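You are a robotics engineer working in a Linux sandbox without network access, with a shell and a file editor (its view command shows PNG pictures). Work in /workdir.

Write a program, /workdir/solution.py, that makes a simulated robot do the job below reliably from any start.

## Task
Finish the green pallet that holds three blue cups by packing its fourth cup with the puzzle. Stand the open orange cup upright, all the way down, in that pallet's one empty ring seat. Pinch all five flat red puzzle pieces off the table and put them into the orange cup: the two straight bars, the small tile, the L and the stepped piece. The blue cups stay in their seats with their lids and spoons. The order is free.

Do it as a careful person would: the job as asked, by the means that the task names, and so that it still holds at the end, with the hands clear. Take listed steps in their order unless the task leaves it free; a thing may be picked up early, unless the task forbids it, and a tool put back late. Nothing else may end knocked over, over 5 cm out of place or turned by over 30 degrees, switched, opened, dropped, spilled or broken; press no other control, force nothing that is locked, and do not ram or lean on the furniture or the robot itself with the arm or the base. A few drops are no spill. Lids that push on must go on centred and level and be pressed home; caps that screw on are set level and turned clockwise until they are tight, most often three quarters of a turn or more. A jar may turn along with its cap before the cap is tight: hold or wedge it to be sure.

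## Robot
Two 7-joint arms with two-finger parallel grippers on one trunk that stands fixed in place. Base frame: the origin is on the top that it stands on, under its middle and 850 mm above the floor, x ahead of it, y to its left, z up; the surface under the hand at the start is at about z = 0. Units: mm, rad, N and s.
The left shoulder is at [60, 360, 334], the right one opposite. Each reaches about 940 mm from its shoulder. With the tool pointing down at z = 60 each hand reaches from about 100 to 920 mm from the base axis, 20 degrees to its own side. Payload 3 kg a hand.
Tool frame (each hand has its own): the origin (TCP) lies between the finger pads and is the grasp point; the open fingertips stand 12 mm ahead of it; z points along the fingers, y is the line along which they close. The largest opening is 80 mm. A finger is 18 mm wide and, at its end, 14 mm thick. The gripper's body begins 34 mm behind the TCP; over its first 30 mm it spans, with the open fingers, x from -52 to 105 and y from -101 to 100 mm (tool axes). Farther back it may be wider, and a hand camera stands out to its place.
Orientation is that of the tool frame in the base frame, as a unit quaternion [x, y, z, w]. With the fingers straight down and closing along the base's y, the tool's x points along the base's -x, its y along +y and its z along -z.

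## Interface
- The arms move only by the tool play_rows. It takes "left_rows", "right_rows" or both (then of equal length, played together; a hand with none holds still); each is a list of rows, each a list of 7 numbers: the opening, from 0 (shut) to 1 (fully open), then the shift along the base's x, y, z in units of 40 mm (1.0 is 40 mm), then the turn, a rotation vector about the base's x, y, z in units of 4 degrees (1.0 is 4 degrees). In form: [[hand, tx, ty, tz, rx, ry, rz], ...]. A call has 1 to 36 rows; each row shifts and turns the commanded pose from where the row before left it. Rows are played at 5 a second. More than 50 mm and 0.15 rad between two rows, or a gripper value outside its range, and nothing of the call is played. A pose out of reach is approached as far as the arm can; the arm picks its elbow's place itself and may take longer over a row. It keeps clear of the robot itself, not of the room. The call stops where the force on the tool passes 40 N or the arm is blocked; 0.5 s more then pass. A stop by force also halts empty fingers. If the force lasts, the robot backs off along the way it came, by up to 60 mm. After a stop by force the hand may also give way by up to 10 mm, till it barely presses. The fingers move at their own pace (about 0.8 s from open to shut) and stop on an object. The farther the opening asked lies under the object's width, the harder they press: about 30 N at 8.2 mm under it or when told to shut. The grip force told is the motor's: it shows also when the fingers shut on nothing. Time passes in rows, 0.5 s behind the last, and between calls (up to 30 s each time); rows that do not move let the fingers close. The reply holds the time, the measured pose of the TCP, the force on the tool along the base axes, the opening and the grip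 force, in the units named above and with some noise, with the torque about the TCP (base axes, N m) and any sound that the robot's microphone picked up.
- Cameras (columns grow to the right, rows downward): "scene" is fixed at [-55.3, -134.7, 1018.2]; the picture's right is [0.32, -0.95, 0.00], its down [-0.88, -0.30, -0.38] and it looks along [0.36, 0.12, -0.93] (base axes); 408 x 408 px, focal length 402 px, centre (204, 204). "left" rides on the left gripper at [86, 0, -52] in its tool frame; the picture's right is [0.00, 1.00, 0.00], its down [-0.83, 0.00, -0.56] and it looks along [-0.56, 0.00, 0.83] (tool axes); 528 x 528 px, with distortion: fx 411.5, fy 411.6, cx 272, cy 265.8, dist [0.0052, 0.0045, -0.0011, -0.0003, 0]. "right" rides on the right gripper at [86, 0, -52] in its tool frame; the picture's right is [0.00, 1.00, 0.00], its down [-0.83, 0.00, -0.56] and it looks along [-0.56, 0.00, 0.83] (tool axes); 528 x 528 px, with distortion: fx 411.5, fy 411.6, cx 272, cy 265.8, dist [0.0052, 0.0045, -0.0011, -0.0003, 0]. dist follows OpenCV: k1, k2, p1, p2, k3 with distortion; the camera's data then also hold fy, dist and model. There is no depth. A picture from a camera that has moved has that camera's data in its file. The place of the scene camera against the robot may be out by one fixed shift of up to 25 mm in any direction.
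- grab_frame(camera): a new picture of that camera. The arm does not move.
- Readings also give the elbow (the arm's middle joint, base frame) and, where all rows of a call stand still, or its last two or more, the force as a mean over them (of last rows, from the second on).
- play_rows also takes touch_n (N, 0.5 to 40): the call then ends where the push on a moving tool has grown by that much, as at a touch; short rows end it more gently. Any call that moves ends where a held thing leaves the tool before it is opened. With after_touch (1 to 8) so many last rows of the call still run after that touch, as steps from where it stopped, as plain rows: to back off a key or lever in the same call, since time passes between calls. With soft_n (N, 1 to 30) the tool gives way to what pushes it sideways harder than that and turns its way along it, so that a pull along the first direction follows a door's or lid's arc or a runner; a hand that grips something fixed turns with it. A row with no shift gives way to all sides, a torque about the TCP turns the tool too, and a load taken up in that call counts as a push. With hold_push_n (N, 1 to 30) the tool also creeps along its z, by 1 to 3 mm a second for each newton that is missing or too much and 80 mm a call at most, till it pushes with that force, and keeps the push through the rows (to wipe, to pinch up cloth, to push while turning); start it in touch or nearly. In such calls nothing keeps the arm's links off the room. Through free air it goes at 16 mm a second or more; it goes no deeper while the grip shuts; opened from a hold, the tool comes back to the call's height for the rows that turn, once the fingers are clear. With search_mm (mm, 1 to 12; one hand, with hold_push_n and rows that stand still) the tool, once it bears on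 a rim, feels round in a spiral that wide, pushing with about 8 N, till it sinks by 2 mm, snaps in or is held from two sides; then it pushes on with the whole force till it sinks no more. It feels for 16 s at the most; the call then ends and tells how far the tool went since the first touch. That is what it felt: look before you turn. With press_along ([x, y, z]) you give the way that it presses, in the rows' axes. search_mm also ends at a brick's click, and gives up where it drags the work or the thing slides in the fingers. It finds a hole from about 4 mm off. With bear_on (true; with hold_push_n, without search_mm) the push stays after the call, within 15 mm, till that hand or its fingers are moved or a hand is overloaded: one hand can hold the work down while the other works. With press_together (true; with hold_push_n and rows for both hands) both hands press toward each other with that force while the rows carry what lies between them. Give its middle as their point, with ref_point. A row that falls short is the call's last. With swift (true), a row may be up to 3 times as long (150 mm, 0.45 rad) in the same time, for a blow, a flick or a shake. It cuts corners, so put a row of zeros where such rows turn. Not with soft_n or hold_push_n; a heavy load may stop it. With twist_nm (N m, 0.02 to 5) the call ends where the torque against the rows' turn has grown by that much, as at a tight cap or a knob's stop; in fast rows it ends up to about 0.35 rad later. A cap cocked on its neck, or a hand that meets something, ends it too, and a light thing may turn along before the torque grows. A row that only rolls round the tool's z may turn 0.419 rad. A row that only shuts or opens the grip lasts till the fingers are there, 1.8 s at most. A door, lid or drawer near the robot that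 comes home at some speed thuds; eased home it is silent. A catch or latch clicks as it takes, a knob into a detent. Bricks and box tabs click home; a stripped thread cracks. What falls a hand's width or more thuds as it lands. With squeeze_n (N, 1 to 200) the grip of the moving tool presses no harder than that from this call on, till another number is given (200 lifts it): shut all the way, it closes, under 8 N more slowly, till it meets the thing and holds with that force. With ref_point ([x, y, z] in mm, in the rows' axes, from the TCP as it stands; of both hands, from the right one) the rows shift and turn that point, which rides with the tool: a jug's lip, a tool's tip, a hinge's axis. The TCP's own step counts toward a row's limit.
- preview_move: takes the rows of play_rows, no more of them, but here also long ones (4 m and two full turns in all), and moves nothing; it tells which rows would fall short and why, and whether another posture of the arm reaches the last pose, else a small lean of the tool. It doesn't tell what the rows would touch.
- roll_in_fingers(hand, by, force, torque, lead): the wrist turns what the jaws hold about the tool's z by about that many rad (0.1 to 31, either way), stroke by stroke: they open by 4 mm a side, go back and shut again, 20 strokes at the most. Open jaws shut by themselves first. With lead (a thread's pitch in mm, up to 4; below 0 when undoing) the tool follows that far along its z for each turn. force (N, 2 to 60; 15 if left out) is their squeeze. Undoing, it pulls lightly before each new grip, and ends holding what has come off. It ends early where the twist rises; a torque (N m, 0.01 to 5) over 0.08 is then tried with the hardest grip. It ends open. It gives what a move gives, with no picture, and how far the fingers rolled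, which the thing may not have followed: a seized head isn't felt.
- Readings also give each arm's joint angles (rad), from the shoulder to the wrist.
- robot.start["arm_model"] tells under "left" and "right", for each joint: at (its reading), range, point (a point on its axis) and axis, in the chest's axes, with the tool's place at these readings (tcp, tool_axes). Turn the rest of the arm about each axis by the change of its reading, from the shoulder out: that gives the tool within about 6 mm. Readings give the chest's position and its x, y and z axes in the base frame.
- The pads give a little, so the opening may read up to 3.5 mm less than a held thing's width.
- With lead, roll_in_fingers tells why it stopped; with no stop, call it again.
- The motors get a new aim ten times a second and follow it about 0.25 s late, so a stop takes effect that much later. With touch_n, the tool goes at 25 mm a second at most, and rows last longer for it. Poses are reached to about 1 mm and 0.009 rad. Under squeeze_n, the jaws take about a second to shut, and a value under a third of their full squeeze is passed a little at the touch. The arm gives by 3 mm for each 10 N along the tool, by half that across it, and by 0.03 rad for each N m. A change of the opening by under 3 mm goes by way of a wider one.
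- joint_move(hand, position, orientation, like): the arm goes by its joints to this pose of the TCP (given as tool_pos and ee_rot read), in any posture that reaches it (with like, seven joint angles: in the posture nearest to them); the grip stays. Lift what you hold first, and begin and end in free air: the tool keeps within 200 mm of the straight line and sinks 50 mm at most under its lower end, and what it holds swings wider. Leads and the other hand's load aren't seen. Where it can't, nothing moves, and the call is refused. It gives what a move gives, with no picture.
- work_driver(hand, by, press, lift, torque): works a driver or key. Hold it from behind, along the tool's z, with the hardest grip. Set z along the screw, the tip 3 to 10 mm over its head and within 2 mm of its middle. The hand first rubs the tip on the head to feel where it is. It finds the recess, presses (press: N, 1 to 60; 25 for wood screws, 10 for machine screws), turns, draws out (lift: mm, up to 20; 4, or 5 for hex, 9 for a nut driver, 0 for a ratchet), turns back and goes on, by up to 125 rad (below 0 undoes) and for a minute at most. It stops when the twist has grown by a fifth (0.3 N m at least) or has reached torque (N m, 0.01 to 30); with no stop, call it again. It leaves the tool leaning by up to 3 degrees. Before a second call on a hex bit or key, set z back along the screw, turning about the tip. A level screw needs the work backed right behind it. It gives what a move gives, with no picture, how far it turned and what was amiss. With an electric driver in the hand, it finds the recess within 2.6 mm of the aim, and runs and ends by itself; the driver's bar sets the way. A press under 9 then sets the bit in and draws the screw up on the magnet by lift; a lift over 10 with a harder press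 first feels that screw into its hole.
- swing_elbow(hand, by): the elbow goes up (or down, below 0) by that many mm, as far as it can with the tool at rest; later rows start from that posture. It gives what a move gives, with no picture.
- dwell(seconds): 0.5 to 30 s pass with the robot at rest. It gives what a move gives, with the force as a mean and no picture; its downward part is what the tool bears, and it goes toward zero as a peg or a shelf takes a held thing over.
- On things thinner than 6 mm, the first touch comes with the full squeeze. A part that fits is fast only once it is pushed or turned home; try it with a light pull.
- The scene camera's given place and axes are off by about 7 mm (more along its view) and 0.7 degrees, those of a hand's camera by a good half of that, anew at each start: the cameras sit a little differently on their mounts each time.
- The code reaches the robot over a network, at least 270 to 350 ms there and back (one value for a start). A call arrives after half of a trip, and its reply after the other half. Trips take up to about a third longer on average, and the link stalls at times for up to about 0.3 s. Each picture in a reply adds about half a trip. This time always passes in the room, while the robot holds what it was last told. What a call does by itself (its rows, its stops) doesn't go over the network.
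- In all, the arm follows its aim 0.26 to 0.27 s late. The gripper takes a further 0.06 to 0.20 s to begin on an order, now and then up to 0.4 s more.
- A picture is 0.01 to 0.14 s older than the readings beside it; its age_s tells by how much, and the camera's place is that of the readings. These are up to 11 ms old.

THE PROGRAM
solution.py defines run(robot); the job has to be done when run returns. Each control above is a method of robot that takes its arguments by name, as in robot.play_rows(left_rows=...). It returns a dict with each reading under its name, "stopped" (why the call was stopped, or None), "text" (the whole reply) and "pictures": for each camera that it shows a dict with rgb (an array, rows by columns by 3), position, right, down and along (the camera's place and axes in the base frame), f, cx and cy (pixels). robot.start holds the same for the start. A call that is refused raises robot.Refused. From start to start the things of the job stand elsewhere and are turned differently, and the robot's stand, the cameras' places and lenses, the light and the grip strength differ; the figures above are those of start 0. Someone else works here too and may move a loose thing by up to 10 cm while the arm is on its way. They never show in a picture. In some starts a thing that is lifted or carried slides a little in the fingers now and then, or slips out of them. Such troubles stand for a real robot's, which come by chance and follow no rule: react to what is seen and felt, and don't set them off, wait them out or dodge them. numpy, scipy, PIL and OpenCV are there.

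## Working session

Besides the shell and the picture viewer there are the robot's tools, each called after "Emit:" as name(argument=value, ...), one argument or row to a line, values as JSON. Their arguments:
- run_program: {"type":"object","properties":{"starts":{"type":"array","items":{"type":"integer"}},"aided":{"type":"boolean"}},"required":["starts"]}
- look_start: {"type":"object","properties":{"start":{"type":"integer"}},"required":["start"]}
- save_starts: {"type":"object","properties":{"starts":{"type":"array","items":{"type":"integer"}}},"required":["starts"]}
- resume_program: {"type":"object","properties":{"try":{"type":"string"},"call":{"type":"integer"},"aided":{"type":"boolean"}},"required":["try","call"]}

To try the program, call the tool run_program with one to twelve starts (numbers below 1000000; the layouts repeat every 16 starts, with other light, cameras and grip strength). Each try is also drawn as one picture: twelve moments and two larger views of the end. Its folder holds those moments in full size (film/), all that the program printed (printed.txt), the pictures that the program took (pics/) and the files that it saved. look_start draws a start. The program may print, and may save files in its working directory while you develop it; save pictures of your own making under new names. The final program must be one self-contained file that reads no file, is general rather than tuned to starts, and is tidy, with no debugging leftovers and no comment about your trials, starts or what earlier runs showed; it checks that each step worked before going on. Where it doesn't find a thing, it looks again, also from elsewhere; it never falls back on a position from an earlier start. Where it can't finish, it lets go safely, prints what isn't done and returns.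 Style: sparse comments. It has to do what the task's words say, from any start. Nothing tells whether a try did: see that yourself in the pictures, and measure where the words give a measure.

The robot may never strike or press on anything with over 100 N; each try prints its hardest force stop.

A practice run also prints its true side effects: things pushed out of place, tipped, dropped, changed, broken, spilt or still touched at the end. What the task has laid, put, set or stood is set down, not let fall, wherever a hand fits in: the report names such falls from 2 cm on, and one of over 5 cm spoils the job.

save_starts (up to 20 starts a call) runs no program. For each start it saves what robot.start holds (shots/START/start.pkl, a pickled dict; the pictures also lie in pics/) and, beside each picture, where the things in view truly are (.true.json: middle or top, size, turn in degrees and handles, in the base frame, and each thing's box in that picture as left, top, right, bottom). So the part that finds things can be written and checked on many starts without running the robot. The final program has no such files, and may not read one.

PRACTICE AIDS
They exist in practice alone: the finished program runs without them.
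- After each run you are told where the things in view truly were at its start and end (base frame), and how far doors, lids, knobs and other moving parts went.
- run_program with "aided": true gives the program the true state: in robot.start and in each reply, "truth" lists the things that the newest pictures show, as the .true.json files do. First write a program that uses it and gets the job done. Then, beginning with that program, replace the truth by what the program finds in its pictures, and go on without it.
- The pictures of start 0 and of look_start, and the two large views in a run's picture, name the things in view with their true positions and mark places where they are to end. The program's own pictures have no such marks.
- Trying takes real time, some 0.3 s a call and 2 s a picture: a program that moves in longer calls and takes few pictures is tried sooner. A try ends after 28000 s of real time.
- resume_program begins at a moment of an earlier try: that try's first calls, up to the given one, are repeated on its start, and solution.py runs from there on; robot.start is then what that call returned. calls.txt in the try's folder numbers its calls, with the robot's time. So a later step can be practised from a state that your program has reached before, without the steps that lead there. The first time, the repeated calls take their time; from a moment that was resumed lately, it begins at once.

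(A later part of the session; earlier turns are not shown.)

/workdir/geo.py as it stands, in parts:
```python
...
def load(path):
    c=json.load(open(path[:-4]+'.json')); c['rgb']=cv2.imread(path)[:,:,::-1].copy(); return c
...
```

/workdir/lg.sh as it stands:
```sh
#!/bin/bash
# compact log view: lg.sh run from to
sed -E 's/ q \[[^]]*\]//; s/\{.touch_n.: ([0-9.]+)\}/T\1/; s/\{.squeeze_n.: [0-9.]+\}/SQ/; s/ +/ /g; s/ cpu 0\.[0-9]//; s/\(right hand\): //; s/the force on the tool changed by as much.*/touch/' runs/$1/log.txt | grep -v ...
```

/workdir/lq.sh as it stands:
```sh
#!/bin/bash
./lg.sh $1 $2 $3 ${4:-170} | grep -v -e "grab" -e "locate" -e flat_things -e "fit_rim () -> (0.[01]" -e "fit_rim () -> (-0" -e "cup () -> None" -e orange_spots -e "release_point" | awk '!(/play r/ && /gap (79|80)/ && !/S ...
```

```bash
cd /workdir && cat > tmp/qh.py <<'E'
import re,sys,glob,numpy as np
np.set_printoptions(precision=2,suppress=True,linewidth=200)
for d in sorted(glob.glob('runs/'+sys.argv[1]+'*')):
    Q=[]
    for l in open(d+'/log.txt'):
        if 'play r' in l:
            m=re.search(r' q \[([^\]]*)\]',l)
            if m: Q.append(np.array(m.group(1).split(),float))
    Q=np.array(Q)
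    if len(Q): print(d,len(Q),Q.min(0),Q.max(0))
E
python3 tmp/qh.py 016; python3 tmp/qh.py 019; grep "play r" runs/019_start202/log.txt | sed -E 's/ F \[[^]]*\]//; s/STOP.*//; s/ +/ /g' | head -75 | cut -c1-150
```

```text
runs/016_start100 179 [-0.98 -0.49 -1.09  1.15 -1.29  0.09 -2.1 ] [1.39 0.74 1.28 2.97 0.33 2.   2.08]
runs/016_start101 344 [-2.22 -0.88 -0.35  1.11 -1.4  -0.11 -2.17] [0.83 0.91 2.45 3.   0.77 2.1  1.49]
runs/016_start102 143 [-0.37 -0.7  -1.16  1.13 -0.44 -0.09 -2.62] [1.42 0.81 0.7  3.   0.9  2.   1.1 ]
runs/016_start103 331 [-2.17 -0.97 -1.07  1.12 -1.16  0.13 -2.43] [1.36 0.94 2.44 3.02 1.07 2.09 1.09]
runs/016_start104 339 [-2.23 -0.83 -0.13  1.18 -1.22 -0.03 -2.53] [0.65 0.85 2.57 2.92 1.02 2.1  1.47]
runs/016_start105 160 [-0.52 -0.92 -0.64  1.21 -0.67 -0.03 -2.17] [0.97 0.55 0.65 2.95 0.7  1.99 1.5 ]
runs/016_start106 128 [-0.37 -1.08 -1.41  1.19 -0.43  0.14 -3.14] [1.61 0.63 0.72 3.01 0.96 2.01 1.1 ]
runs/016_start107 160 [-0.49 -0.96 -0.72  1.49 -0.92  0.07 -2.2 ] [0.99 0.63 0.85 2.97 0.44 1.99 1.28]
runs/016_start108 194 [-0.53 -0.72 -0.53  1.16 -1.2   0.07 -2.12] [0.93 0.61 1.35 2.96 0.45 1.99 1.03]
runs/016_start109 86 [-0.81 -0.83 -0.14  1.77 -1.16 -0.03 -2.11] [0.52 0.54 1.6  2.92 0.44 1.99 1.14]
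runs/016_start110 266 [-1.6  -1.06 -0.74  0.94 -1.27  0.06 -2.21] [1.09 1.01 2.54 2.95 0.93 2.03 1.32]
runs/016_start111 109 [-0.58 -1.15 -0.3   1.68 -0.73 -0.01 -2.13] [0.61 0.82 0.84 2.88 0.67 1.99 1.58]
runs/019_start200 281 [-2.27 -0.8  -0.58  1.41 -0.8  -0.33 -2.03] [0.77 0.69 2.61 2.91 0.61 2.05 1.62]
runs/019_start202 782 [-0.46 -1.51 -2.28  1.32 -2.06  0.08 -3.11] [2.86 0.81 0.82 3.   1.3  2.18 2.01]
runs/019_start204 225 [-0.56 -0.57 -0.85  1.71 -1.28 -0.07 -2.48] [1.13 0.65 0.91 2.95 1.73 2.   1.53]
runs/019_start205 509 [-2.7  -1.03 -0.64  1.58 -1.13 -0.06 -2.08] [0.84 1.03 2.44 2.92 0.94 2.14 1.66]
runs/019_start206 248 [-0.36 -0.99 -1.82  1.16 -1.1   0.04 -2.2 ] [2.75 0.96 0.69 2.95 0.96 2.11 1.61]
runs/019_start210 368 [-0.31 -1.03 -2.37  1.15 -1.14 -0.08 -2.53] [2.85 1.09 0.66 3.   1.11 2.13 1.65]
runs/019_start320 130 [-0.81 -1.11 -1.23  1.77 -1.06  0.23 -2.18] [2.44 0.43 1.97 2.97 2.12 2.   2.07]
runs/019_start322 82 [-0.24 -0.68 -1.16  1.13 -2.83  0.03 -2.56] [1.81 0.8  0.61 2.81 1.73 2.   1.29]
runs/019_start326 161 [-0.21 -0.56 -0.64  1.2  -0.52  0.41 -2.1 ] [1.06 0.77 0.6  2.58 0.31 1.99 1.13]
runs/019_start328 201 [-0.59 -1.02 -1.09  1.58 -0.78  0.18 -2.15] [1.61 0.65 0.9  2.83 0.5  2.01 1.58]
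runs/019_start333 100 [-2.18 -1.25 -0.67  1.51 -2.2   0.09 -2.22] [1.59 1.44 2.53 3.03 0.89 2.08 1.92]
runs/019_start334 208 [-0.28 -1.73 -1.14  1.16 -0.94  0.31 -3.65] [2.86 0.9  1.21 2.94 0.53 2.03 1.69]
[ 2 4s 4r] play r 1 [ 486.5 -498.9 330.2] [ 0. -0.1 0. ] gap 80.2 q [-0.32 -0.29 0. 2.4 0. 1.04 -0.31] 
[ 3 8s 7r] play r 14 [ 382.5 -547.2 449.4] [-29.9 34.3 0.1] gap 80.2 q [-0.45 -0.18 -0.07 1.94 -0.01 1.98 0.01] 
[ 5 11s 12r] play r 6 [ 488.4 -626.8 435.8] [-31.9 14.1 -0.2] gap 80.2 q [-0.46 -0.02 -0.1 1.78 -0.01 1.62 0. ] 
[ 7 14s 15r] play r 8 [ 551.5 -403.2 431.9] [-4.9 12.4 0.2] gap 80.2 q [-0.22 -0.07 0.13 1.86 0.01 1.57 -0.01] 
[ 9 18s 20r] play r 10 [ 425.2 -294.5 448.5] [ 9.9 34.2 -0.2] gap 80.2 q [-0.09 -0.19 0.24 1.95 0.02 1.98 -0.04] 
[ 11 21s 23r] play r 10 [ 513.4 -174.8 431.6] [22. 12. 0.1] gap 80.2 q [ 0.02 -0.1 0.35 1.88 0.03 1.56 -0.02] 
[ 13 24s 27r] play r 9 [420.4 69.2 395.4] [50.1 0.2 -0.2] gap 80.2 q [ 0.27 0. 0.6 1.9 -0.01 1.24 0. ] 
[ 15 27s 30r] play r 5 [355.5 -8.2 440. ] [50.2 16.1 0. ] gap 80.2 q [ 0.26 -0.16 0.56 1.9 0.07 1.66 -0.07] 
[ 17 30s 34r] play r 7 [212.2 112.1 426.6] [71.7 10.5 0.2] gap 80.2 q [ 0.39 -0.13 0.82 1.9 0.09 1.52 -0.07] 
[ 19 34s 38r] play r 12 [273.3 -54.6 448. ] [54.7 34.1 -0.1] gap 80.2 q [ 0.27 -0.23 0.62 1.94 0.07 1.98 -0.11] 
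[ 21 40s 45r] play r 26 [ 487.4 -252.2 333.7] [-65.5 14.2 -0.2] gap 80.2 q [-0.26 -0.3 0.39 2.36 0.38 1.17 1.08] 
[ 23 46s 50r] play r 20 [ 465.1 -431.8 317.4] [64.9 6.1 -0. ] gap 80.2 q [-0.17 -0.38 0.03 2.5 -0.11 1.05 -1.22] 
[ 25 50s 55r] play r 14 [ 542.6 -338.5 340.9] [145.1 22.3 0.2] gap 80.2 q [ 0.08 -0.33 0.02 2.49 -0.38 0.72 -2.18] 
[ 27 73s 153r] play r 24 [443.4 100.9 396.7] [50. 5.9 -0. ] gap 80.2 q [ 0.4 0.22 0.53 1.63 -0.11 1.43 0.08] 
[ 29 79s 165r] play r 7 [450.6 124.5 223. ] [51.1 22.5 0. ] gap 80.2 q [ 0.5 0.64 0.51 1.47 -0.26 1.51 0.16] 
[ 31 83s 170r] play r 11 [ 270. -180. 311.8] [80.8 4. 0.1] gap 80.2 q [ 0.44 -0.89 0.28 2.84 0.18 1.23 -0.86] 
[ 33 87s 176r] play r 11 [306.9 -62.4 330.8] [50.3 32.3 -0.2] gap 80.2 q [ 0.22 -0.15 0.64 2.17 0.05 1.66 -0.07] 
[ 36 96s 186r] play r 27 [ 291.4 -129.1 157.7] [-173.9 -0. -7.8] gap 32.0 q [ 0.91 -0.34 -0.17 3. 0.14 0.4 -2.62] 
[ 38 101s 192r] play r 21 {'touch_n': 2.0} [ 291.3 -123.2 83.2] [-174. -0.2 -7.9] gap 32.0 q [ 1.21 0.02 -0.28 2.92 0.8 0.14 -3.11] 
[ 39 103s 194r] play r 3 {'squeeze_n': 25.0} [ 291.3 -123.3 83.5] [-174. -0. -7.9] gap 3.7 q [ 1.21 0.02 -0.28 2.92 0.8 0.14 -3.11] 
[ 40 105s 198r] play r 6 [ 290.3 -123. 146.9] [-173.9 -0.2 -7.8] gap 3.6 q [ 0.96 -0.29 -0.2 2.99 0.15 0.35 -2.62] 
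[ 41 109s 204r] play r 13 [442.1 91.5 147. ] [165.4 0. -8.1] gap 3.5 q [ 0.98 0.35 -0.11 2.16 0.2 0.51 -2.18] 
[ 43 111s 209r] play r 2 [442.8 91.7 147. ] [164.8 0.7 -8.8] gap 3.5 q [ 0.98 0.35 -0.12 2.17 0.2 0.49 -2.17] 
[ 44 116s 217r] play r 28 {'touch_n': 2.5} [442.6 90.9 110.9] [164.8 0.7 -8.8] gap 3.5 q [ 0.99 0.43 -0.12 2.17 0.25 0.42 -2.21] 
[ 45 118s 220r] play r 3 {'squeeze_n': 25.0} [442.5 91. 110.9] [164.8 0.7 -8.8] gap 18.2 q [ 0.99 0.43 -0.12 2.17 0.25 0.42 -2.21] 
[ 46 120s 222r] play r 6 [441.8 91.9 181.5] [164.8 0.7 -8.8] gap 18.2 q [ 1. 0.28 -0.14 2.17 0.17 0.56 -2.15] 
[ 47 126s 228r] play r 23 [426. 118.6 265.3] [16. 5.9 -0.2] gap 80.0 q [ 1.37 0.31 -0.51 1.86 0.23 1.11 0.48] 
[ 49 130s 232r] play r 14 [461.5 99.1 265. ] [106.5 6.1 -0. ] gap 80.0 q [ 1.2 0.3 -0.35 1.86 0.01 1.06 -1.01] 
[ 52 138s 240r] play r 25 [ 525.1 -326.5 63.2] [12. 0.1 -0.1] gap 42.9 q [ 0.73 0.4 -0.57 2.47 0.57 0.39 -0.55] 
[ 54 144s 248r] play r 17 {'touch_n': 3.0} [ 524. -325.5 14.6] [12. 0.1 -0.1] gap 42.9 q [ 0.6 0.53 -0.41 2.42 0.71 0.31 -0.65] 
[ 55 145s 249r] play r 2 {'touch_n': 3.0} [ 524.6 -325.1 13.6] [11.9 0.1 -0.1] gap 42.9 q [ 0.6 0.53 -0.41 2.41 0.72 0.31 -0.65] 
[ 56 147s 250r] play r 3 {'squeeze_n': 25.0} [ 524.6 -325. 13.6] [12. 0.1 -0.1] gap 28.0 q [ 0.6 0.53 -0.41 2.41 0.72 0.31 -0.65] 
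[ 57 149s 253r] play r 5 [ 524.2 -324. 63.3] [12. 0.2 -0.1] gap 28.0 q [ 0.75 0.4 -0.58 2.47 0.58 0.4 -0.55] 
[ 58 157s 261r] play r 26 [452.1 129. 185.3] [56.2 0. -0.3] gap 0.0 q [ 1.26 0.44 -0.39 1.9 0.21 0.84 -0.23] heard: thud
[ 59 158s 262r] play r 4 [452.1 129. 185.4] [56.2 0. -0.3] gap 0.0 q [ 1.26 0.44 -0.39 1.9 0.21 0.84 -0.22] 
[ 60 160s 264r] play r 4 [453.6 127.3 240.7] [56.2 0. -0.3] gap 0.0 q [ 1.29 0.36 -0.44 1.87 0.18 0.95 -0.21] 
[ 62 164s 266r] play r 11 [ 514.7 -165.5 64.1] [60.7 0. 0.4] gap 31.2 q [ 0.9 0.41 -0.43 2.38 0.44 0.42 -0.97] 
[ 64 170s 275r] play r 18 {'touch_n': 3.0} [ 512.4 -166.6 14.3] [60.7 0. 0.4] gap 31.2 q [ 0.8 0.54 -0.31 2.35 0.54 0.33 -1.05] 
[ 65 172s 277r] play r 2 {'touch_n': 3.0} [ 512.8 -167.2 14.4] [60.7 0. 0.4] gap 31.2 q [ 0.8 0.54 -0.31 2.34 0.54 0.33 -1.05] 
[ 66 174s 279r] play r 3 {'squeeze_n': 25.0} [ 513.5 -166.7 13.4] [60.9 -0.1 -0.1] gap 16.2 q [ 0.8 0.55 -0.31 2.35 0.54 0.31 -1.05] 
[ 67 175s 280r] play r 5 [ 513.4 -165.9 62.8] [60.9 -0.1 -0.1] gap 16.2 q [ 0.88 0.41 -0.41 2.39 0.43 0.4 -0.96] 
[ 68 181s 287r] play r 19 [450.6 127.3 187.7] [46.1 -0.2 0.2] gap 0.3 q [ 1.31 0.43 -0.45 1.92 0.25 0.84 -0.07] heard: thud
[ 69 183s 288r] play r 4 [450.6 127.3 187.7] [46.1 -0.2 0.2] gap 0.3 q [ 1.31 0.43 -0.45 1.92 0.25 0.84 -0.07] 
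[ 70 184s 290r] play r 4 [452.5 126.2 242.4] [46.1 -0.2 0.2] gap 0.3 q [ 1.32 0.35 -0.47 1.88 0.19 0.95 -0.04] 
[ 72 189s 294r] play r 13 [ 570.1 -258.6 64. ] [57.5 0.4 -0.2] gap 28.0 q [ 0.72 0.47 -0.47 2.29 0.47 0.46 -1.13] 
[ 74 195s 301r] play r 18 {'touch_n': 3.0} [ 570.4 -258.8 13.9] [57.4 0.3 -0.2] gap 28.0 q [ 0.65 0.6 -0.38 2.25 0.58 0.39 -1.22] 
[ 75 196s 302r] play r 1 {'touch_n': 3.0} [ 570.4 -258.7 14. ] [57.4 0.3 -0.2] gap 28.0 q [ 0.65 0.6 -0.38 2.25 0.58 0.39 -1.22] 
[ 76 198s 304r] play r 3 {'squeeze_n': 25.0} [ 570.4 -258.7 13.9] [57.4 0.3 -0.2] gap 13.1 q [ 0.65 0.6 -0.38 2.25 0.58 0.39 -1.22] 
[ 77 200s 307r] play r 5 [ 570.1 -258.8 62.6] [57.5 -0.1 0.1] gap 13.1 q [ 0.72 0.48 -0.47 2.29 0.48 0.47 -1.15] 
[ 78 206s 313r] play r 23 [453.6 112.2 184.9] [96. -0.1 0.2] gap 0.0 q [ 1.2 0.4 -0.35 1.96 0.19 0.82 -0.93] heard: thud
[ 79 208s 315r] play r 4 [453.6 112.2 184.9] [96. -0.1 0.2] gap 0.0 q [ 1.2 0.4 -0.35 1.96 0.19 0.82 -0.93] 
[ 80 210s 317r] play r 4 [455.1 113.1 240.2] [96. -0.3 0.2] gap 0.0 q [ 1.2 0.32 -0.36 1.91 0.14 0.94 -0.9 ] 
[ 82 215s 322r] play r 16 [ 509.4 -400.8 65.6] [94.2 0. 0. ] gap 30.8 q [ 0.52 0.34 -0.52 2.52 0.5 0.36 -2.1 ] 
[ 85 222s 330r] play r 21 [ 300.7 -363.2 67.1] [-20.3 18.2 -0.2] gap 41.8 q [ 1.12 -0.13 -1.26 3. -0.11 0.49 0.34] 
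[ 87 229s 337r] play r 18 {'touch_n': 3.0} [ 283.4 -358. 16.4] [-20.5 18.2 -0.2] gap 41.8 q [ 1.03 0.34 -0.78 2.92 1.04 0.48 -0.44] 
[ 88 230s 338r] play r 1 {'touch_n': 3.0} [ 283.4 -357.8 15.3] [-20.5 18.2 -0.2] gap 41.8 q [ 1.03 0.34 -0.77 2.92 1.05 0.48 -0.45] 
[ 89 232s 340r] play r 3 {'squeeze_n': 25.0} [ 283.5 -357.7 15.4] [-20.5 18.2 -0.4] gap 22.8 q [ 1.03 0.34 -0.77 2.92 1.05 0.48 -0.45] 
[ 90 234s 342r] play r 6 [ 299.7 -364.9 66.5] [-20.8 18. -0.1] gap 22.8 q [ 1.88 0.13 -1.81 2.99 0.51 0.54 -0.07] 
[ 91 241s 349r] play r 29 [451. 125.5 187.8] [45.9 -0.1 -0. ] gap 0.0 q [ 1.74 0.63 -0.95 1.89 0.62 0.95 -0.3 ] heard: thud
[ 92 243s 350r] play r 4 [451. 125.5 187.8] [45.9 -0.1 -0. ] gap 0.0 q [ 1.74 0.63 -0.95 1.89 0.62 0.95 -0.3 ] 
[ 93 244s 352r] play r 4 [449.7 125. 242.4] [45.9 -0.1 -0. ] gap 0.0 q [ 1.81 0.55 -1.04 1.87 0.55 1.04 -0.26] 
[ 94 246s 353r] play r 2 [452.1 128. 328.5] [45.9 -0.2 -0.1] gap 0.0 q [ 1.85 0.47 -1.13 1.75 0.45 1.21 -0.2 ] 
[ 95 249s 355r] play r 9 [273.4 -57.3 447.8] [55.1 34.1 0.2] gap 80.0 q [ 2.15 -0.41 -1.01 1.94 -0.18 2.01 0.3 ] 
[ 97 253s 359r] play r 12 [213.7 111. 425.8] [71.9 10.3 -0.2] gap 80.0 q [ 2.34 -0.18 -1.01 1.9 -0.14 1.52 0.12] 
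[ 99 256s 362r] play r 7 [356.5 -7. 441.3] [50.2 16.2 0.4] gap 80.0 q [ 2.15 -0.34 -1.11 1.89 -0.24 1.7 0.23] 
[101 259s 367r] play r 5 [422.5 71.5 395.5] [50.1 0.3 -0. ] gap 80.0 q [ 2.28 0.09 -1.44 1.89 0.1 1.25 -0.07] 
[103 262s 370r] play r 9 [ 517. -176.2 432.4] [22.2 12.1 0.3] gap 80.0 q [ 1.84 -0.36 -1.27 1.86 -0.29 1.61 0.26] 
[105 266s 374r] play r 10 [ 425. -294.8 448.2] [10.2 34.1 0.2] gap 80.0 q [ 1.53 -0.54 -1.09 1.94 -0.24 2.03 0.41] 
[107 269s 377r] play r 10 [ 548.6 -402.6 429.6] [-5. 12.3 0. ] gap 80.0 q [ 1.49 -0.55 -1.28 1.85 -0.45 1.67 0.4 ] 
[109 272s 381r] play r 8 [ 489.7 -626.5 435. ] [-32.3 13.8 -0.1] gap 80.0 q [ 1.18 -0.62 -1.37 1.75 -0.5 1.76 0.45] 
[111 275s 384r] play r 6 [ 382.9 -545.3 450.5] [-30. 34.3 -0.2] gap 80.0 q [ 0.97 -0.67 -1.14 1.91 -0.31 2.08 0.54] 
[114 290s 411r] play r 21 [ 422.5 -429.6 66.8] [84.8 9.2 -0. ] gap 34.7 q [ 1.36 -1.12 -1.76 2.67 -1.62 1.22 -0.6 ] 
[116 296s 418r] play r 18 {'touch_n': 3.0} [ 420.4 -438.5 14.9] [84.8 9.2 -0. ] gap 34.7 q [ 1.43 -1.16 -1.93 2.62 -1.77 1.17 -0.57] 
[117 297s 419r] play r 1 {'touch_n': 3.0} [ 420.3 -438.6 15. ] [84.8 9.2 -0. ] gap 34.7 q [ 1.43 -1.16 -1.93 2.62 -1.77 1.17 -0.57] 
[118 299s 421r] play r 3 {'squeeze_n': 25.0} [ 420.3 -438.6 14.9] [84.8 9.2 -0. ] gap 16.4 q [ 1.43 -1.16 -1.93 2.62 -1.77 1.17 -0.57] 
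```

```bash
cd /workdir && python3 -c "
import pickle,glob
s=pickle.load(open(sorted(glob.glob('shots/*/start.pkl'))[0],'rb'))
print(s.keys())
import json
print(json.dumps(s['arm_model']['right'],default=str)[:2500])
"; cat kin0.py | head -60
```

```text
dict_keys(['stopped', 'text', 'time_s', 'left_tool_pos', 'left_ee_rot', 'left_contact_force', 'left_torque', 'left_finger_gap', 'left_gripper_force', 'left_joint angles', 'left_elbow', 'right_tool_pos', 'right_ee_rot', 'right_contact_force', 'right_torque', 'right_finger_gap', 'right_gripper_force', 'right_joint angles', 'right_elbow', 'chest position', 'chest axes', 'pictures', 'arm_model'])
{"at": [-0.11711, -0.67893, -0.00785, 2.6447, -0.00541, 1.17583, -0.12147], "range": [[-2.86234, 2.86234], [-1.72788, 1.72788], [-2.86234, 2.86234], [0.10472, 3.03687], [-2.86234, 2.86234], [-0.57596, 3.12414], [-3.64774, 2.07694]], "point": [[60.0, -360.0, 0.0], [60.0, -360.0, 0.0], [-137.1, -336.8, 245.9], [-73.4, -345.0, 297.8], [309.9, -392.1, 226.2], [309.9, -392.1, 226.2], [397.2, -402.7, 119.1]], "axis": [[0.0, 0.0, 1.0], [0.1168, 0.9932, 0.0], [-0.6237, 0.0733, 0.7782], [0.1229, 0.9924, 0.005], [0.9163, -0.1115, -0.3848], [0.1208, 0.9927, 0.0], [-0.0001, 0.0, -1.0]], "slides": [false, false, false, false, false, false, false], "tcp": [397.2, -402.7, 19.1], "tool_axes": [[-1.0, -0.0004, 0.0001], [-0.0004, 1.0, 0.0], [-0.0001, 0.0, -1.0]]}
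import numpy as np
from scipy.spatial.transform import Rotation as Rot

def spin(axis, ang):
    return Rot.from_rotvec(np.multiply.outer(ang, axis)).as_matrix()

def unit(v):
    v = np.asarray(v, float)
    return v / np.linalg.norm(v, axis=-1, keepdims=True)

class Chain:
    def __init__(s, m, chest):
        s.at = np.array(m['at']); s.lo, s.hi = np.array(m['range']).T
        s.pt = np.array(m['point']) + chest; s.ax = unit(m['axis'])
        s.tcp = np.array(m['tcp']) + chest; s.R0 = Rot.from_matrix(np.array(m['tool_axes']).T).as_matrix()
    def fk(s, q):
        R = np.eye(3); t = np.zeros(3); P = []; A = []
        for i in range(7):
            P.append(R @ s.pt[i] + t); A.append(R @ s.ax[i])
            Ri = spin(s.ax[i], q[i] - s.at[i])
            t = t + R @ (s.pt[i] - Ri @ s.pt[i]); R = R @ Ri
        return R @ s.tcp + t, R @ s.R0, np.array(P), np.array(A)
    def ik(s, p, R, q, fix=None, it=60):
        q = np.array(q, float)
        free = [i for i in range(7) if i != fix]
        for _ in range(it):
            p1, R1, P, A = s.fk(q)
            e = np.r_[(p - p1) / 300, Rot.from_matrix(R @ R1.T).as_rotvec()]
            if np.abs(e).max() < 1e-4: return q
            J = np.vstack([np.cross(A, p1 - P).T / 300, A.T])[:, free]
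            d = J.T @ np.linalg.solve(J @ J.T + 1e-4 * np.eye(6), e)
            q[free] += d * min(1, 0.4 / np.abs(d).max())
        return None
```

```bash
cd /workdir && grep -n -B3 -A1 "hold_push" runs/019_start202/log.txt | sed -E 's/ +/ /g' | cut -c1-330; for r in 200 204 205 206 210; do echo $r; grep "hold_push" runs/019_start$r/log.txt | sed -E 's/ +/ /g' | cut -c1-300; done
```

```text
527-[291 718s 909r] preview every row is in reach
528-[292 724s 913r] play r 11 [389.1 51.8 77.3] [56.1 -0.1 0.1] F [-0.2, -0.6, -0.3] gap 0.3 q [ 1.7 0.56 -0.75 2.25 0.71 0.58 -0.57] 
529-[293 730s 917r] play r 28 {'touch_n': 3.0} [390.4 52.5 18.6] [56.5 0. 0. ] F [0.2, 0.7, 0.3] gap 0.3 q [ 1.59 0.69 -0.61 2.19 0.85 0.51 -0.67] STOP stopped in row 24 (right hand): the force on the tool changed by as much as was asked; the commanded pose now lies on the row's line, as far along as 
530:[294 734s 921r] play r 15 {'hold_push_n': 5, 'press_along': [0, 0, -1]} [333.4 32.4 18.3] [56.5 -0.2 -0.1] F [3.0, 0.2, 6.2] gap 0.3 q [ 1.67 0.59 -0.57 2.36 0.88 0.4 -0.65] 
531-[295 735s 923r] play r 4 [333.1 32.1 70.8] [56.6 0. 0. ] F [0.2, 0.7, -0.7] gap 0.3 q [ 1.78 0.45 -0.73 2.42 0.7 0.47 -0.52] 
--
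542-[302 746s 937r] preview every row is in reach
543-[303 751s 939r] play r 11 [432.7 2.2 77.4] [79.4 0.2 0.1] F [-0.4, -0.2, 0.4] gap 0.2 q [ 1.5 0.5 -0.67 2.29 0.62 0.54 -1.05] 
544-[304 757s 943r] play r 28 {'touch_n': 3.0} [431.2 2.5 18.2] [79.4 -0.1 -0.1] F [0.1, 0.5, -0.2] gap 0.2 q [ 1.4 0.64 -0.53 2.24 0.77 0.45 -1.15] STOP stopped in row 24 (right hand): the force on the tool changed by as much as was asked; the commanded pose now lies on the row's line, as far along as 
545:[305 761s 947r] play r 15 {'hold_push_n': 5, 'press_along': [0, 0, -1]} [375.5 1.7 18.6] [79.4 -0. -0.3] F [0.2, 0.1, 0.0] gap 0.4 q [ 1.47 0.56 -0.5 2.37 0.78 0.37 -1.09] STOP stopped in row 15 (right hand): the force on the tool passed its limit at 40 N (the readings are from after the stop); the commanded pose is now the 
546-[306 762s 949r] play r 4 [375.2 2.2 73. ] [79.4 -0.1 -0.2] F [0.1, -0.4, -0.3] gap 0.0 q [ 1.59 0.42 -0.65 2.43 0.6 0.44 -0.96] 
--
672-[386 947s 1146r] preview every row is in reach
673-[387 952s 1148r] play r 11 [484. -7.2 78.6] [74.4 0.1 0.1] F [0.4, 0.0, 1.1] gap 0.2 q [ 2.57 -1.41 -1.75 2.09 -1.51 1.34 0.2 ] 
674-[388 958s 1153r] play r 29 {'touch_n': 3.0} [485.4 -7.2 18.4] [74.5 0.1 0.1] F [-0.7, -0.2, -0.1] gap 0.2 q [ 2.61 -1.46 -1.86 2.05 -1.6 1.26 0.2 ] STOP stopped in row 28 (right hand): the force on the tool changed by as much as was asked; the commanded pose now lies on the row's line, as far along as 
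675:[389 962s 1158r] play r 15 {'hold_push_n': 5, 'press_along': [0, 0, -1]} [455.9 -59. 18.4] [75. -0.2 0. ] F [1.3, 1.0, 5.3] gap 0.2 q [ 2.44 -1.41 -1.89 2.24 -1.64 1.22 0.21] 
676-[390 964s 1160r] play r 4 [455.9 -60.3 71.3] [75. -0.1 0.1] F [-0.1, 1.2, -0.1] gap 0.2 q [ 2.4 -1.35 -1.77 2.28 -1.52 1.27 0.2 ] 
--
833-[487 1189s 1385r] preview every row is in reach
834-[488 1194s 1388r] play r 11 [467. 23.4 78.9] [78.4 0.1 0.1] F [-0.3, -0.3, -0.8] gap 0.0 q [ 2.64 -1.45 -1.73 2.06 -1.53 1.37 0.18] 
835-[489 1200s 1392r] play r 29 {'touch_n': 3.0} [467.1 22.7 22.4] [78.4 0.1 0.1] F [-0.2, 1.0, 1.0] gap 0.0 q [ 2.67 -1.49 -1.84 2.03 -1.61 1.29 0.19] STOP stopped in row 23 (right hand): the force on the tool changed by as much as was asked; the commanded pose now lies on the row's line, as far along as 
836:[490 1204s 1397r] play r 15 {'hold_push_n': 5, 'press_along': [0, 0, -1]} [438. -29.5 21.1] [78.4 -0.1 -0.1] F [0.3, 2.0, 4.5] gap 0.0 q [ 2.51 -1.44 -1.86 2.22 -1.64 1.25 0.22] 
837-[491 1206s 1398r] play r 4 [438.5 -31.4 74.6] [77.9 -0.1 -0.1] F [-0.4, 0.1, -1.4] gap 0.0 q [ 2.47 -1.38 -1.76 2.26 -1.54 1.3 0.21] 
--
935-[557 1356s 1547r] preview every row is in reach
936-[558 1361s 1549r] play r 11 [427.1 -11.4 77.7] [78.6 -0.2 -0.1] F [1.1, -0.3, 0.3] gap 0.0 q [ 1.54 0.48 -0.71 2.33 0.66 0.52 -1.07] 
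937-[559 1366s 1553r] play r 28 {'touch_n': 3.0} [429.4 -7.7 24.1] [78.6 -0.2 -0.1] F [-0.4, -0.4, 1.3] gap 0.0 q [ 1.43 0.62 -0.57 2.27 0.81 0.45 -1.18] STOP stopped in row 19 (right hand): the force on the tool changed by as much as was asked; the commanded pose now lies on the row's line, as far along as 
938:[560 1370s 1557r] play r 15 {'hold_push_n': 5, 'press_along': [0, 0, -1]} [490.4 -7.8 18.1] [78.6 -0.2 -0.1] F [-2.2, 1.0, 6.2] gap 0.0 q [ 1.3 0.72 -0.56 2.11 0.77 0.52 -1.21] 
939-[561 1371s 1558r] play r 3 [490.4 -7.8 18.1] [78.6 -0.3 -0.1] F [-2.3, 0.3, 6.8] gap 0.0 q [ 1.3 0.72 -0.56 2.11 0.77 0.52 -1.21] 
--
951-[569 1384s 1571r] preview every row is in reach
952-[570 1390s 1573r] play r 11 [391.2 -2.9 76. ] [82. 0.1 0.1] F [0.1, 0.5, 0.4] gap 0.3 q [ 1.72 0.49 -0.81 2.38 0.75 0.53 -1.13] 
953-[571 1396s 1577r] play r 28 {'touch_n': 3.0} [391.8 -3.1 18.2] [82. 0.1 0.1] F [-0.7, -0.4, -0.1] gap 0.3 q [ 1.58 0.64 -0.63 2.32 0.93 0.46 -1.26] STOP stopped in row 26 (right hand): the force on the tool changed by as much as was asked; the commanded pose now lies on the row's line, as far along as 
954:[572 1400s 1581r] play r 15 {'hold_push_n': 5, 'press_along': [0, 0, -1]} [451.4 -3.5 18.1] [82. 0.1 0.1] F [-0.4, -0.2, 3.2] gap 0.3 q [ 1.45 0.7 -0.63 2.19 0.87 0.53 -1.29] 
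955-[573 1401s 1583r] play r 4 [451.3 -2.8 72.7] [82. 0. 0.2] F [0.0, 0.7, 0.3] gap 0.3 q [ 1.54 0.58 -0.75 2.24 0.73 0.59 -1.19] 
--
1057-[641 1554s 1738r] preview every row is in reach
1058-[642 1560s 1741r] play r 11 [455.7 -45. 76.7] [73.7 0.2 -0. ] F [0.0, -1.1, -0.6] gap 0.1 q [ 1.48 0.5 -0.73 2.33 0.68 0.53 -1.09] 
1059-[643 1566s 1746r] play r 28 {'touch_n': 3.0} [453.3 -45.8 18.2] [73.9 0.1 0.1] F [0.0, -0.6, -0.1] gap 0.1 q [ 1.36 0.64 -0.58 2.28 0.84 0.45 -1.21] STOP stopped in row 25 (right hand): the force on the tool changed by as much as was asked; the commanded pose now lies on the row's line, as far along as 
1060:[644 1570s 1752r] play r 16 {'hold_push_n': 5, 'press_along': [0, 0, -1]} [423.6 -95. 18.1] [73.9 -0.2 -0.1] F [2.1, 3.0, 6.2] gap 0.1 q [ 1.32 0.54 -0.54 2.45 0.9 0.34 -1.31] 
1061-[645 1572s 1754r] play r 4 [421.8 -96.5 71.6] [73.9 -0.2 -0.1] F [-0.1, -0.6, -0.8] gap 0.1 q [ 1.47 0.38 -0.73 2.52 0.67 0.41 -1.14] 
--
1187-[708 1720s 1905r] preview every row is in reach
1188-[709 1727s 1908r] play r 13 [437.4 -4.9 79.9] [63.1 0. 0. ] F [0.1, -0.4, 0.4] gap 0.0 q [ 1.54 0.52 -0.73 2.29 0.67 0.56 -0.81] 
1189-[710 1733s 1912r] play r 29 {'touch_n': 3.0} [438.1 -6.1 18.1] [63.1 0. 0. ] F [0.1, 0.2, 0.4] gap 0.0 q [ 1.42 0.66 -0.58 2.23 0.82 0.47 -0.92] STOP stopped in row 27 (right hand): the force on the tool changed by as much as was asked; the commanded pose now lies on the row's line, as far along as 
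1190:[711 1737s 1916r] play r 15 {'hold_push_n': 5, 'press_along': [0, 0, -1]} [378.8 -5.4 18.1] [63.1 0. 0. ] F [1.3, 0.1, 3.5] gap 0.0 q [ 1.51 0.58 -0.54 2.37 0.84 0.39 -0.87] 
1191-[712 1738s 1918r] play r 4 [378.2 -5.4 72.3] [63.1 0. 0. ] F [0.8, -0.7, 0.0] gap 0.0 q [ 1.63 0.43 -0.7 2.43 0.65 0.46 -0.73] 
--
1394-[833 2026s 2214r] preview every row is in reach
1395-[834 2032s 2217r] play r 11 [436.1 -98.4 77.6] [69.6 0.2 -0. ] F [0.4, -0.3, 0.8] gap 0.0 q [ 1.5 0.4 -0.79 2.49 0.68 0.46 -1.09] 
1396-[835 2038s 2221r] play r 28 {'touch_n': 3.0} [437.3 -98.1 18.9] [69.8 0.2 -0. ] F [-0.2, -0.1, 0.8] gap 0.0 q [ 1.31 0.56 -0.56 2.42 0.88 0.37 -1.24] STOP stopped in row 25 (right hand): the force on the tool changed by as much as was asked; the commanded pose now lies on the row's line, as far along as 
1397:[836 2040s 2223r] play r 15 {'hold_push_n': 5, 'press_along': [0, 0, -1]} [423.9 -97.3 18.9] [69.8 0. -0.3] F [0.2, 0.1, -0.6] gap 0.0 q [ 1.32 0.54 -0.55 2.45 0.89 0.34 -1.24] STOP stopped in row 6 (right hand): the force on the tool passed its limit at 40 N (the readings are from after the stop); the commanded pose is now
1398-[837 2041s 2225r] play r 4 [422.3 -97.3 73.1] [69.8 0. -0.3] F [-0.2, 1.3, 0.0] gap 0.0 q [ 1.48 0.38 -0.74 2.52 0.66 0.41 -1.06] 
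--
1409-[844 2052s 2239r] preview every row is in reach
1410-[845 2057s 2241r] play r 8 [371.1 -3.1 77. ] [83.7 -0.2 0.1] F [0.6, 0.1, -0.1] gap 0.0 q [ 1.75 0.45 -0.8 2.44 0.73 0.49 -1.13] 
1411-[846 2063s 2245r] play r 28 {'touch_n': 3.0} [370.5 -4.9 18.4] [83.8 -0.2 0.1] F [0.4, -0.2, 0.4] gap 0.0 q [ 1.6 0.6 -0.61 2.37 0.93 0.41 -1.28] STOP stopped in row 24 (right hand): the force on the tool changed by as much as was asked; the commanded pose now lies on the row's line, as far along as 
1412:[847 2066s 2250r] play r 15 {'hold_push_n': 5, 'press_along': [0, 0, -1]} [339.1 22.2 18.4] [83.8 -0.1 -0.1] F [0.1, -0.1, 1.6] gap 0.0 q [ 1.67 0.59 -0.59 2.37 0.91 0.41 -1.17] STOP stopped in row 12 (right hand): the force on the tool passed its limit at 40 N (the readings are from after the stop); the commanded pose is n
1413-[848 2068s 2251r] play r 4 [338.2 21.6 73. ] [83.8 -0.2 -0.1] F [-0.6, -1.2, 0.0] gap 0.0 q [ 1.8 0.44 -0.76 2.44 0.71 0.47 -1.03] 
--
1424-[855 2079s 2266r] preview every row is in reach
1425-[856 2084s 2268r] play r 7 [497.6 -32.9 78.6] [86.8 -0.2 0. ] F [-0.1, 0.3, 0.1] gap 0.0 q [ 1.37 0.57 -0.69 2.19 0.66 0.6 -1.32] 
1426-[857 2090s 2274r] play r 29 {'touch_n': 3.0} [494.9 -31.9 18.2] [87.2 -0.1 0.1] F [0.4, 0.1, 0.7] gap 0.0 q [ 1.27 0.7 -0.56 2.15 0.78 0.51 -1.41] STOP stopped in row 26 (right hand): the force on the tool changed by as much as was asked; the commanded pose now lies on the row's line, as far along as 
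1427:[858 2094s 2278r] play r 15 {'hold_push_n': 5, 'press_along': [0, 0, -1]} [484.7 -89.9 18.2] [87.2 -0.2 0. ] F [0.4, 1.7, 6.2] gap 0.0 q [ 1.21 0.62 -0.54 2.29 0.81 0.43 -1.53] 
1428-[859 2096s 2280r] play r 4 [483.3 -90.4 70.2] [87.2 -0.1 0.1] F [0.4, 0.4, 0.2] gap 0.0 q [ 1.31 0.48 -0.67 2.34 0.65 0.5 -1.42] 
--
1439-[866 2108s 2298r] preview every row is in reach
1440-[867 2113s 2301r] play r 8 [460. 5.9 79.1] [77.3 0. 0.2] F [0.7, 0.1, 0.9] gap 0.0 q [ 1.46 0.55 -0.68 2.21 0.64 0.59 -1.05] 
1441-[868 2119s 2307r] play r 29 {'touch_n': 3.0} [460.5 6. 18.5] [77.3 0. 0.2] F [0.9, -0.2, 0.4] gap 0.0 q [ 1.36 0.69 -0.55 2.15 0.77 0.5 -1.14] STOP stopped in row 26 (right hand): the force on the tool changed by as much as was asked; the commanded pose now lies on the row's line, as far along as 
1442:[869 2123s 2313r] play r 15 {'hold_push_n': 5, 'press_along': [0, 0, -1]} [401.1 6.3 18.3] [77.3 -0.2 0. ] F [2.0, -0.3, 5.2] gap 0.0 q [ 1.44 0.61 -0.52 2.3 0.78 0.41 -1.08] 
1443-[870 2124s 2315r] play r 4 [399.8 5.4 71.4] [77.3 -0.1 0.2] F [-0.7, -0.3, -0.6] gap 0.0 q [ 1.54 0.47 -0.65 2.36 0.63 0.49 -0.97] 
--
1597-[952 2311s 2533r] preview every row is in reach
1598-[953 2317s 2536r] play r 11 [ 445.4 -109. 78.3] [68.5 0. 0. ] F [0.2, -0.2, 0.3] gap 0.0 q [ 1.44 0.39 -0.77 2.49 0.66 0.45 -1.09] 
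1599-[954 2323s 2541r] play r 29 {'touch_n': 3.0} [ 442.2 -107.8 18.1] [68.5 0. 0. ] F [0.5, -0.5, -0.2] gap 0.0 q [ 1.28 0.55 -0.55 2.42 0.88 0.36 -1.25] STOP stopped in row 26 (right hand): the force on the tool changed by as much as was asked; the commanded pose now lies on the row's line, as far along as 
1600:[955 2327s 2545r] play r 16 {'hold_push_n': 5, 'press_along': [0, 0, -1]} [ 398.4 -144.1 12.4] [68.5 -0.2 -0.1] F [3.7, 5.4, 7.2] gap 0.0 q [ 1.22 0.47 -0.45 2.58 1. 0.24 -1.37] 
1601-[956 2329s 2546r] play r 3 [ 398.3 -144.3 12.4] [68.5 -0.2 -0.3] F [4.1, 4.3, 7.3] gap 0.0 q [ 1.22 0.47 -0.45 2.58 1. 0.24 -1.37] 
--
1647-[979 2373s 2592r] preview every row is in reach
1648-[980 2378s 2595r] play r 8 [348.6 17.6 77.5] [87.6 -0. -0.2] F [-0.6, -0.6, 0.3] gap 0.0 q [ 1.8 0.45 -0.79 2.43 0.71 0.49 -1.11] 
1649-[981 2384s 2598r] play r 28 {'touch_n': 3.0} [348.1 17.8 18.2] [87.6 -0. -0.2] F [-0.1, -0.2, 0.8] gap 0.0 q [ 1.65 0.6 -0.59 2.37 0.9 0.41 -1.25] STOP stopped in row 25 (right hand): the force on the tool changed by as much as was asked; the commanded pose now lies on the row's line, as far along as 
1650:[982 2388s 2602r] play r 15 {'hold_push_n': 5, 'press_along': [0, 0, -1]} [302.3 56.1 18.1] [87.5 0.1 -0.4] F [1.7, 0.1, 5.7] gap 0.0 q [ 1.75 0.6 -0.57 2.35 0.87 0.41 -1.1 ] 
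1651-[983 2390s 2603r] play r 4 [301.3 56.6 72.6] [87.6 -0. -0.2] F [0.5, -0.5, -0.3] gap 0.0 q [ 1.86 0.45 -0.73 2.41 0.68 0.47 -0.96] 
--
1793-[1060 2556s 2773r] preview every row is in reach
1794-[1061 2562s 2776r] play r 11 [ 436.5 -121. 76.7] [67.2 -0.1 -0.1] F [0.5, 0.1, 0.8] gap 0.0 q [ 1.48 0.38 -0.8 2.53 0.69 0.43 -1.1 ] 
1795-[1062 2568s 2780r] play r 28 {'touch_n': 3.0} [ 436.2 -120.8 18.2] [67.2 -0.1 -0.1] F [-0.1, -1.0, 1.0] gap 0.0 q [ 1.3 0.55 -0.57 2.45 0.94 0.35 -1.29] STOP stopped in row 25 (right hand): the force on the tool changed by as much as was asked; the commanded pose now lies on the row's line, as far along as 
1796:[1063 2572s 2783r] play r 15 {'hold_push_n': 5, 'press_along': [0, 0, -1]} [ 379.5 -142.2 14.9] [67.3 -0.1 -0.1] F [-0.1, -0.9, 0.6] gap 0.0 q [ 1.29 0.45 -0.47 2.61 1.05 0.23 -1.36] 
1797-[1064 2574s 2784r] play r 3 [ 379.7 -142.4 14.8] [67.2 -0.1 -0.1] F [-0.1, -0.3, 0.0] gap 0.0 q [ 1.29 0.46 -0.47 2.61 1.05 0.23 -1.36] 
--
1978-[1168 2802s 3022r] preview every row is in reach
1979-[1169 2808s 3025r] play r 8 [ 428.2 -130.6 79.4] [67. 0.1 0.1] F [0.8, 0.4, 0.8] gap 0.2 q [ 2.61 -0.42 -2.19 2.55 -0.82 0.47 -0.03] 
1980-[1170 2813s 3029r] play r 29 {'touch_n': 3.0} [ 427.4 -130.5 18.2] [67. 0.1 0.1] F [-0.6, 0.0, 0.7] gap 0.2 q [ 2.56 -0.77 -2.21 2.44 -1.31 0.61 0.28] STOP stopped in row 24 (right hand): the force on the tool changed by as much as was asked; the commanded pose now lies on the row's line, as far along as 
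1981:[1171 2815s 3031r] play r 15 {'hold_push_n': 5, 'press_along': [0, 0, -1]} [ 419.2 -117.9 18.4] [66.9 0.3 -0.2] F [1.4, -1.1, 5.5] gap 12.1 q [ 2.59 -0.77 -2.2 2.44 -1.32 0.62 0.32] STOP stopped in row 6 (right hand): the force on the tool passed its limit at 40 N (the readings are from after the stop); the commanded pose i
1982-[1172 2817s 3033r] play r 4 [ 420. -117.9 72.4] [66.9 0.3 -0.2] F [0.0, 0.0, -0.6] gap 0.2 q [ 2.44 -0.67 -2. 2.51 -1.15 0.67 0.21] 
200
[277 702s 906r] play r 15 {'hold_push_n': 5, 'press_along': [0, 0, -1]} [367.5 -13.6 18.3] [86.8 -0.1 0.1] F [1.0, 1.2, 3.3] gap 0.0 q [ 0.55 0.47 0.22 2.46 -0.41 0.24 -0.37] 
[347 870s 1088r] play r 15 {'hold_push_n': 5, 'press_along': [0, 0, -1]} [501.8 -2.4 15.3] [78.2 0.3 0.1] F [-0.1, -1.2, -0.5] gap 0.0 q [ 0.39 0.65 0.26 2.09 -0.38 0.45 -0.42] 
[410 1030s 1286r] play r 15 {'hold_push_n': 5, 'press_along': [0, 0, -1]} [363.1 8.6 14.4] [ 86.9 -15.2 -0.3] F [2.0, 5.0, 4.5] gap 0.3 q [ 0.41 0.56 0.3 2.5 -0.53 -0.08 -0.33] 
204
[273 628s 867r] play r 15 {'hold_push_n': 5, 'press_along': [0, 0, -1]} [272.8 -1.9 18.1] [89.6 -0.1 -0.2] F [1.6, 0.3, 5.2] gap 0.0 q [ 0.87 0.4 0.1 2.61 -0.31 0.14 -0.29] 
205
[308 728s 972r] play r 15 {'hold_push_n': 5, 'press_along': [0, 0, -1]} [477.8 -48.5 14.9] [ 78.3 -15. 0.2] F [-0.5, -0.6, 1.1] gap 0.0 q [ 0.28 0.58 0.34 2.37 0.26 0.04 -1.07] 
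206
[256 633s 848r] play r 15 {'hold_push_n': 5, 'press_along': [0, 0, -1]} [351.8 131.8 21.3] [89.4 -0.2 -0.4] F [1.5, -0.7, 5.8] gap 0.1 q [ 1.4 0.66 -0.33 2.09 0.45 0.46 -0.83] 
210
[258 636s 802r] play r 15 {'hold_push_n': 5, 'press_along': [0, 0, -1]} [369.5 116.6 23.5] [88.7 -0.2 -0.2] F [0.0, 1.0, 5.9] gap 0.4 q [ 1.5 0.69 -0.47 2.08 0.62 0.51 -0.98] 
[440 1042s 1254r] play r 15 {'hold_push_n': 5, 'press_along': [0, 0, -1]} [479.1 115.9 16.1] [87.9 0.2 0.1] F [0.9, 0.6, 1.0] gap 0.1 q [ 1.53 0.96 -0.73 1.78 0.9 0.78 -1.22] 
```

```bash
cd /workdir && ./lq.sh 019_start326 30 140 200 | awk '!/preview/ || (c++%12==0)' | head -70
```

```text
30 measure_seat () -> None
34 fit_rim () -> (0.77, [396.01 -43.81 95. ])
34 find_standing_cup () -> Cup([396. -43.8 0. ] axis [0. 0. 1.] loop [0.93 0.36 0. ] tilt 0.0)
35 preview every row is in reach
36 play r 13 [361.1 -16.2 158.9] [50.9 0.2 -8.2] gap 31.9 
37 fit_rim () -> (0.91, [396.09 -43.82 95. ])
37 hover_over_cup () -> Hold(1 [367. -20. 83. 51. 0. -8.] -> [420. 263. 110. 60. 0. -8.] gap 32 w 4)
38 play r 21 T2.0 [366. -19.5 81.8] [50.9 -0.1 -7.8] gap 31.9 
39 play r 3 SQ [366.2 -19.3 82.1] [50.9 -0.2 -8.1] gap 4.0 
40 play r 6 [367. -19.4 146.1] [50.9 -0.2 -7.9] gap 4.0 
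40 DROP cup back 102.30517366168819 [355.46 177.72 147. 59. 0. -7.97]
41 play r 13 [420.8 262.2 147.9] [60. 0.2 -8.4] gap 0.1 
42 play r 4 [420.7 262.2 147.8] [60. 0.2 -8.4] gap 0.1 
42 !! move_cup dropped on purpose
42 !! seat_cup dropped on purpose
43 play r 5 [418.7 262. 328.1] [60. -0.1 -8. ] gap 0.1 
61 find_fallen_cup () -> Cup([383.2 157.8 30.2] axis [-0.73 0.65 0.22] loop [-0.6 -0.76 0.24] tilt 77.5)
61 fit_piece () -> (0.91, Piece(bar 509.0 -437.8 0.0 yaw 198.0))
61 fit_piece () -> (0.90, Piece(L 369.9 -384.1 0.0 yaw 287.4))
61 fit_piece () -> (0.89, Piece(stepped piece 292.7 -297.9 0.0 yaw 333.6))
61 fit_piece () -> (0.86, Piece(tile 587.1 -335.7 0.0 yaw 199.1))
61 fit_piece () -> (0.91, Piece(bar 570.9 -142.6 0.0 yaw 221.4))
61 fit_piece () -> (0.87, Piece(tile 270.2 -75.5 0.0 yaw 90.0))
61 survey () -> None
70 find_fallen_cup () -> Cup([383.9 159.1 28.4] axis [-0.72 0.66 0.22] loop [-0.61 -0.44 -0.66] tilt 77.2)
70 free_spot () -> [335.56 80.99 0. ]
82 preview right hand would fall short: row 6, 7, 8, 9, 10, 11, 12, 13, 14, 15, 16, 17 (row 6: the arm would meet the other arm; short by 3.0 mm and 0.192 rad; another posture of the arm 
94 preview right hand would fall short: row 2, 3, 4, 5, 6, 7, 8, 9, 10, 11, 12, 13, 14 (row 2: the arm would meet the other arm; short by 6.0 mm and 0.244 rad; another posture of the arm 
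106 preview right hand would fall short: row 2, 3, 4, 5, 6, 7, 8, 9, 10, 11, 12 (row 2: the arm would meet the other arm; short by 9.0 mm and 0.244 rad; another posture of the arm reaches 
118 preview right hand would fall short: row 2, 3, 4, 5, 6, 7, 8, 9, 10, 11, 12, 13, 14 (row 2: the arm would meet the other arm; short by 6.0 mm and 0.244 rad; another posture of the arm 
130 preview right hand would fall short: row 6, 7, 8, 9, 10, 11, 12, 13, 14, 15, 16, 17, 18 (row 6: the arm would meet the other arm; short by 1.0 mm and 0.122 rad; another posture of the 
130 !! hover_over_cup no way to carry the cup was found
130 !! move_cup no way to carry the cup was found
130 !! seat_cup no way to carry the cup was found
131 play r 1 [307.4 250. 359.9] [44.6 -1.9 -0. ] gap 17.8 
```

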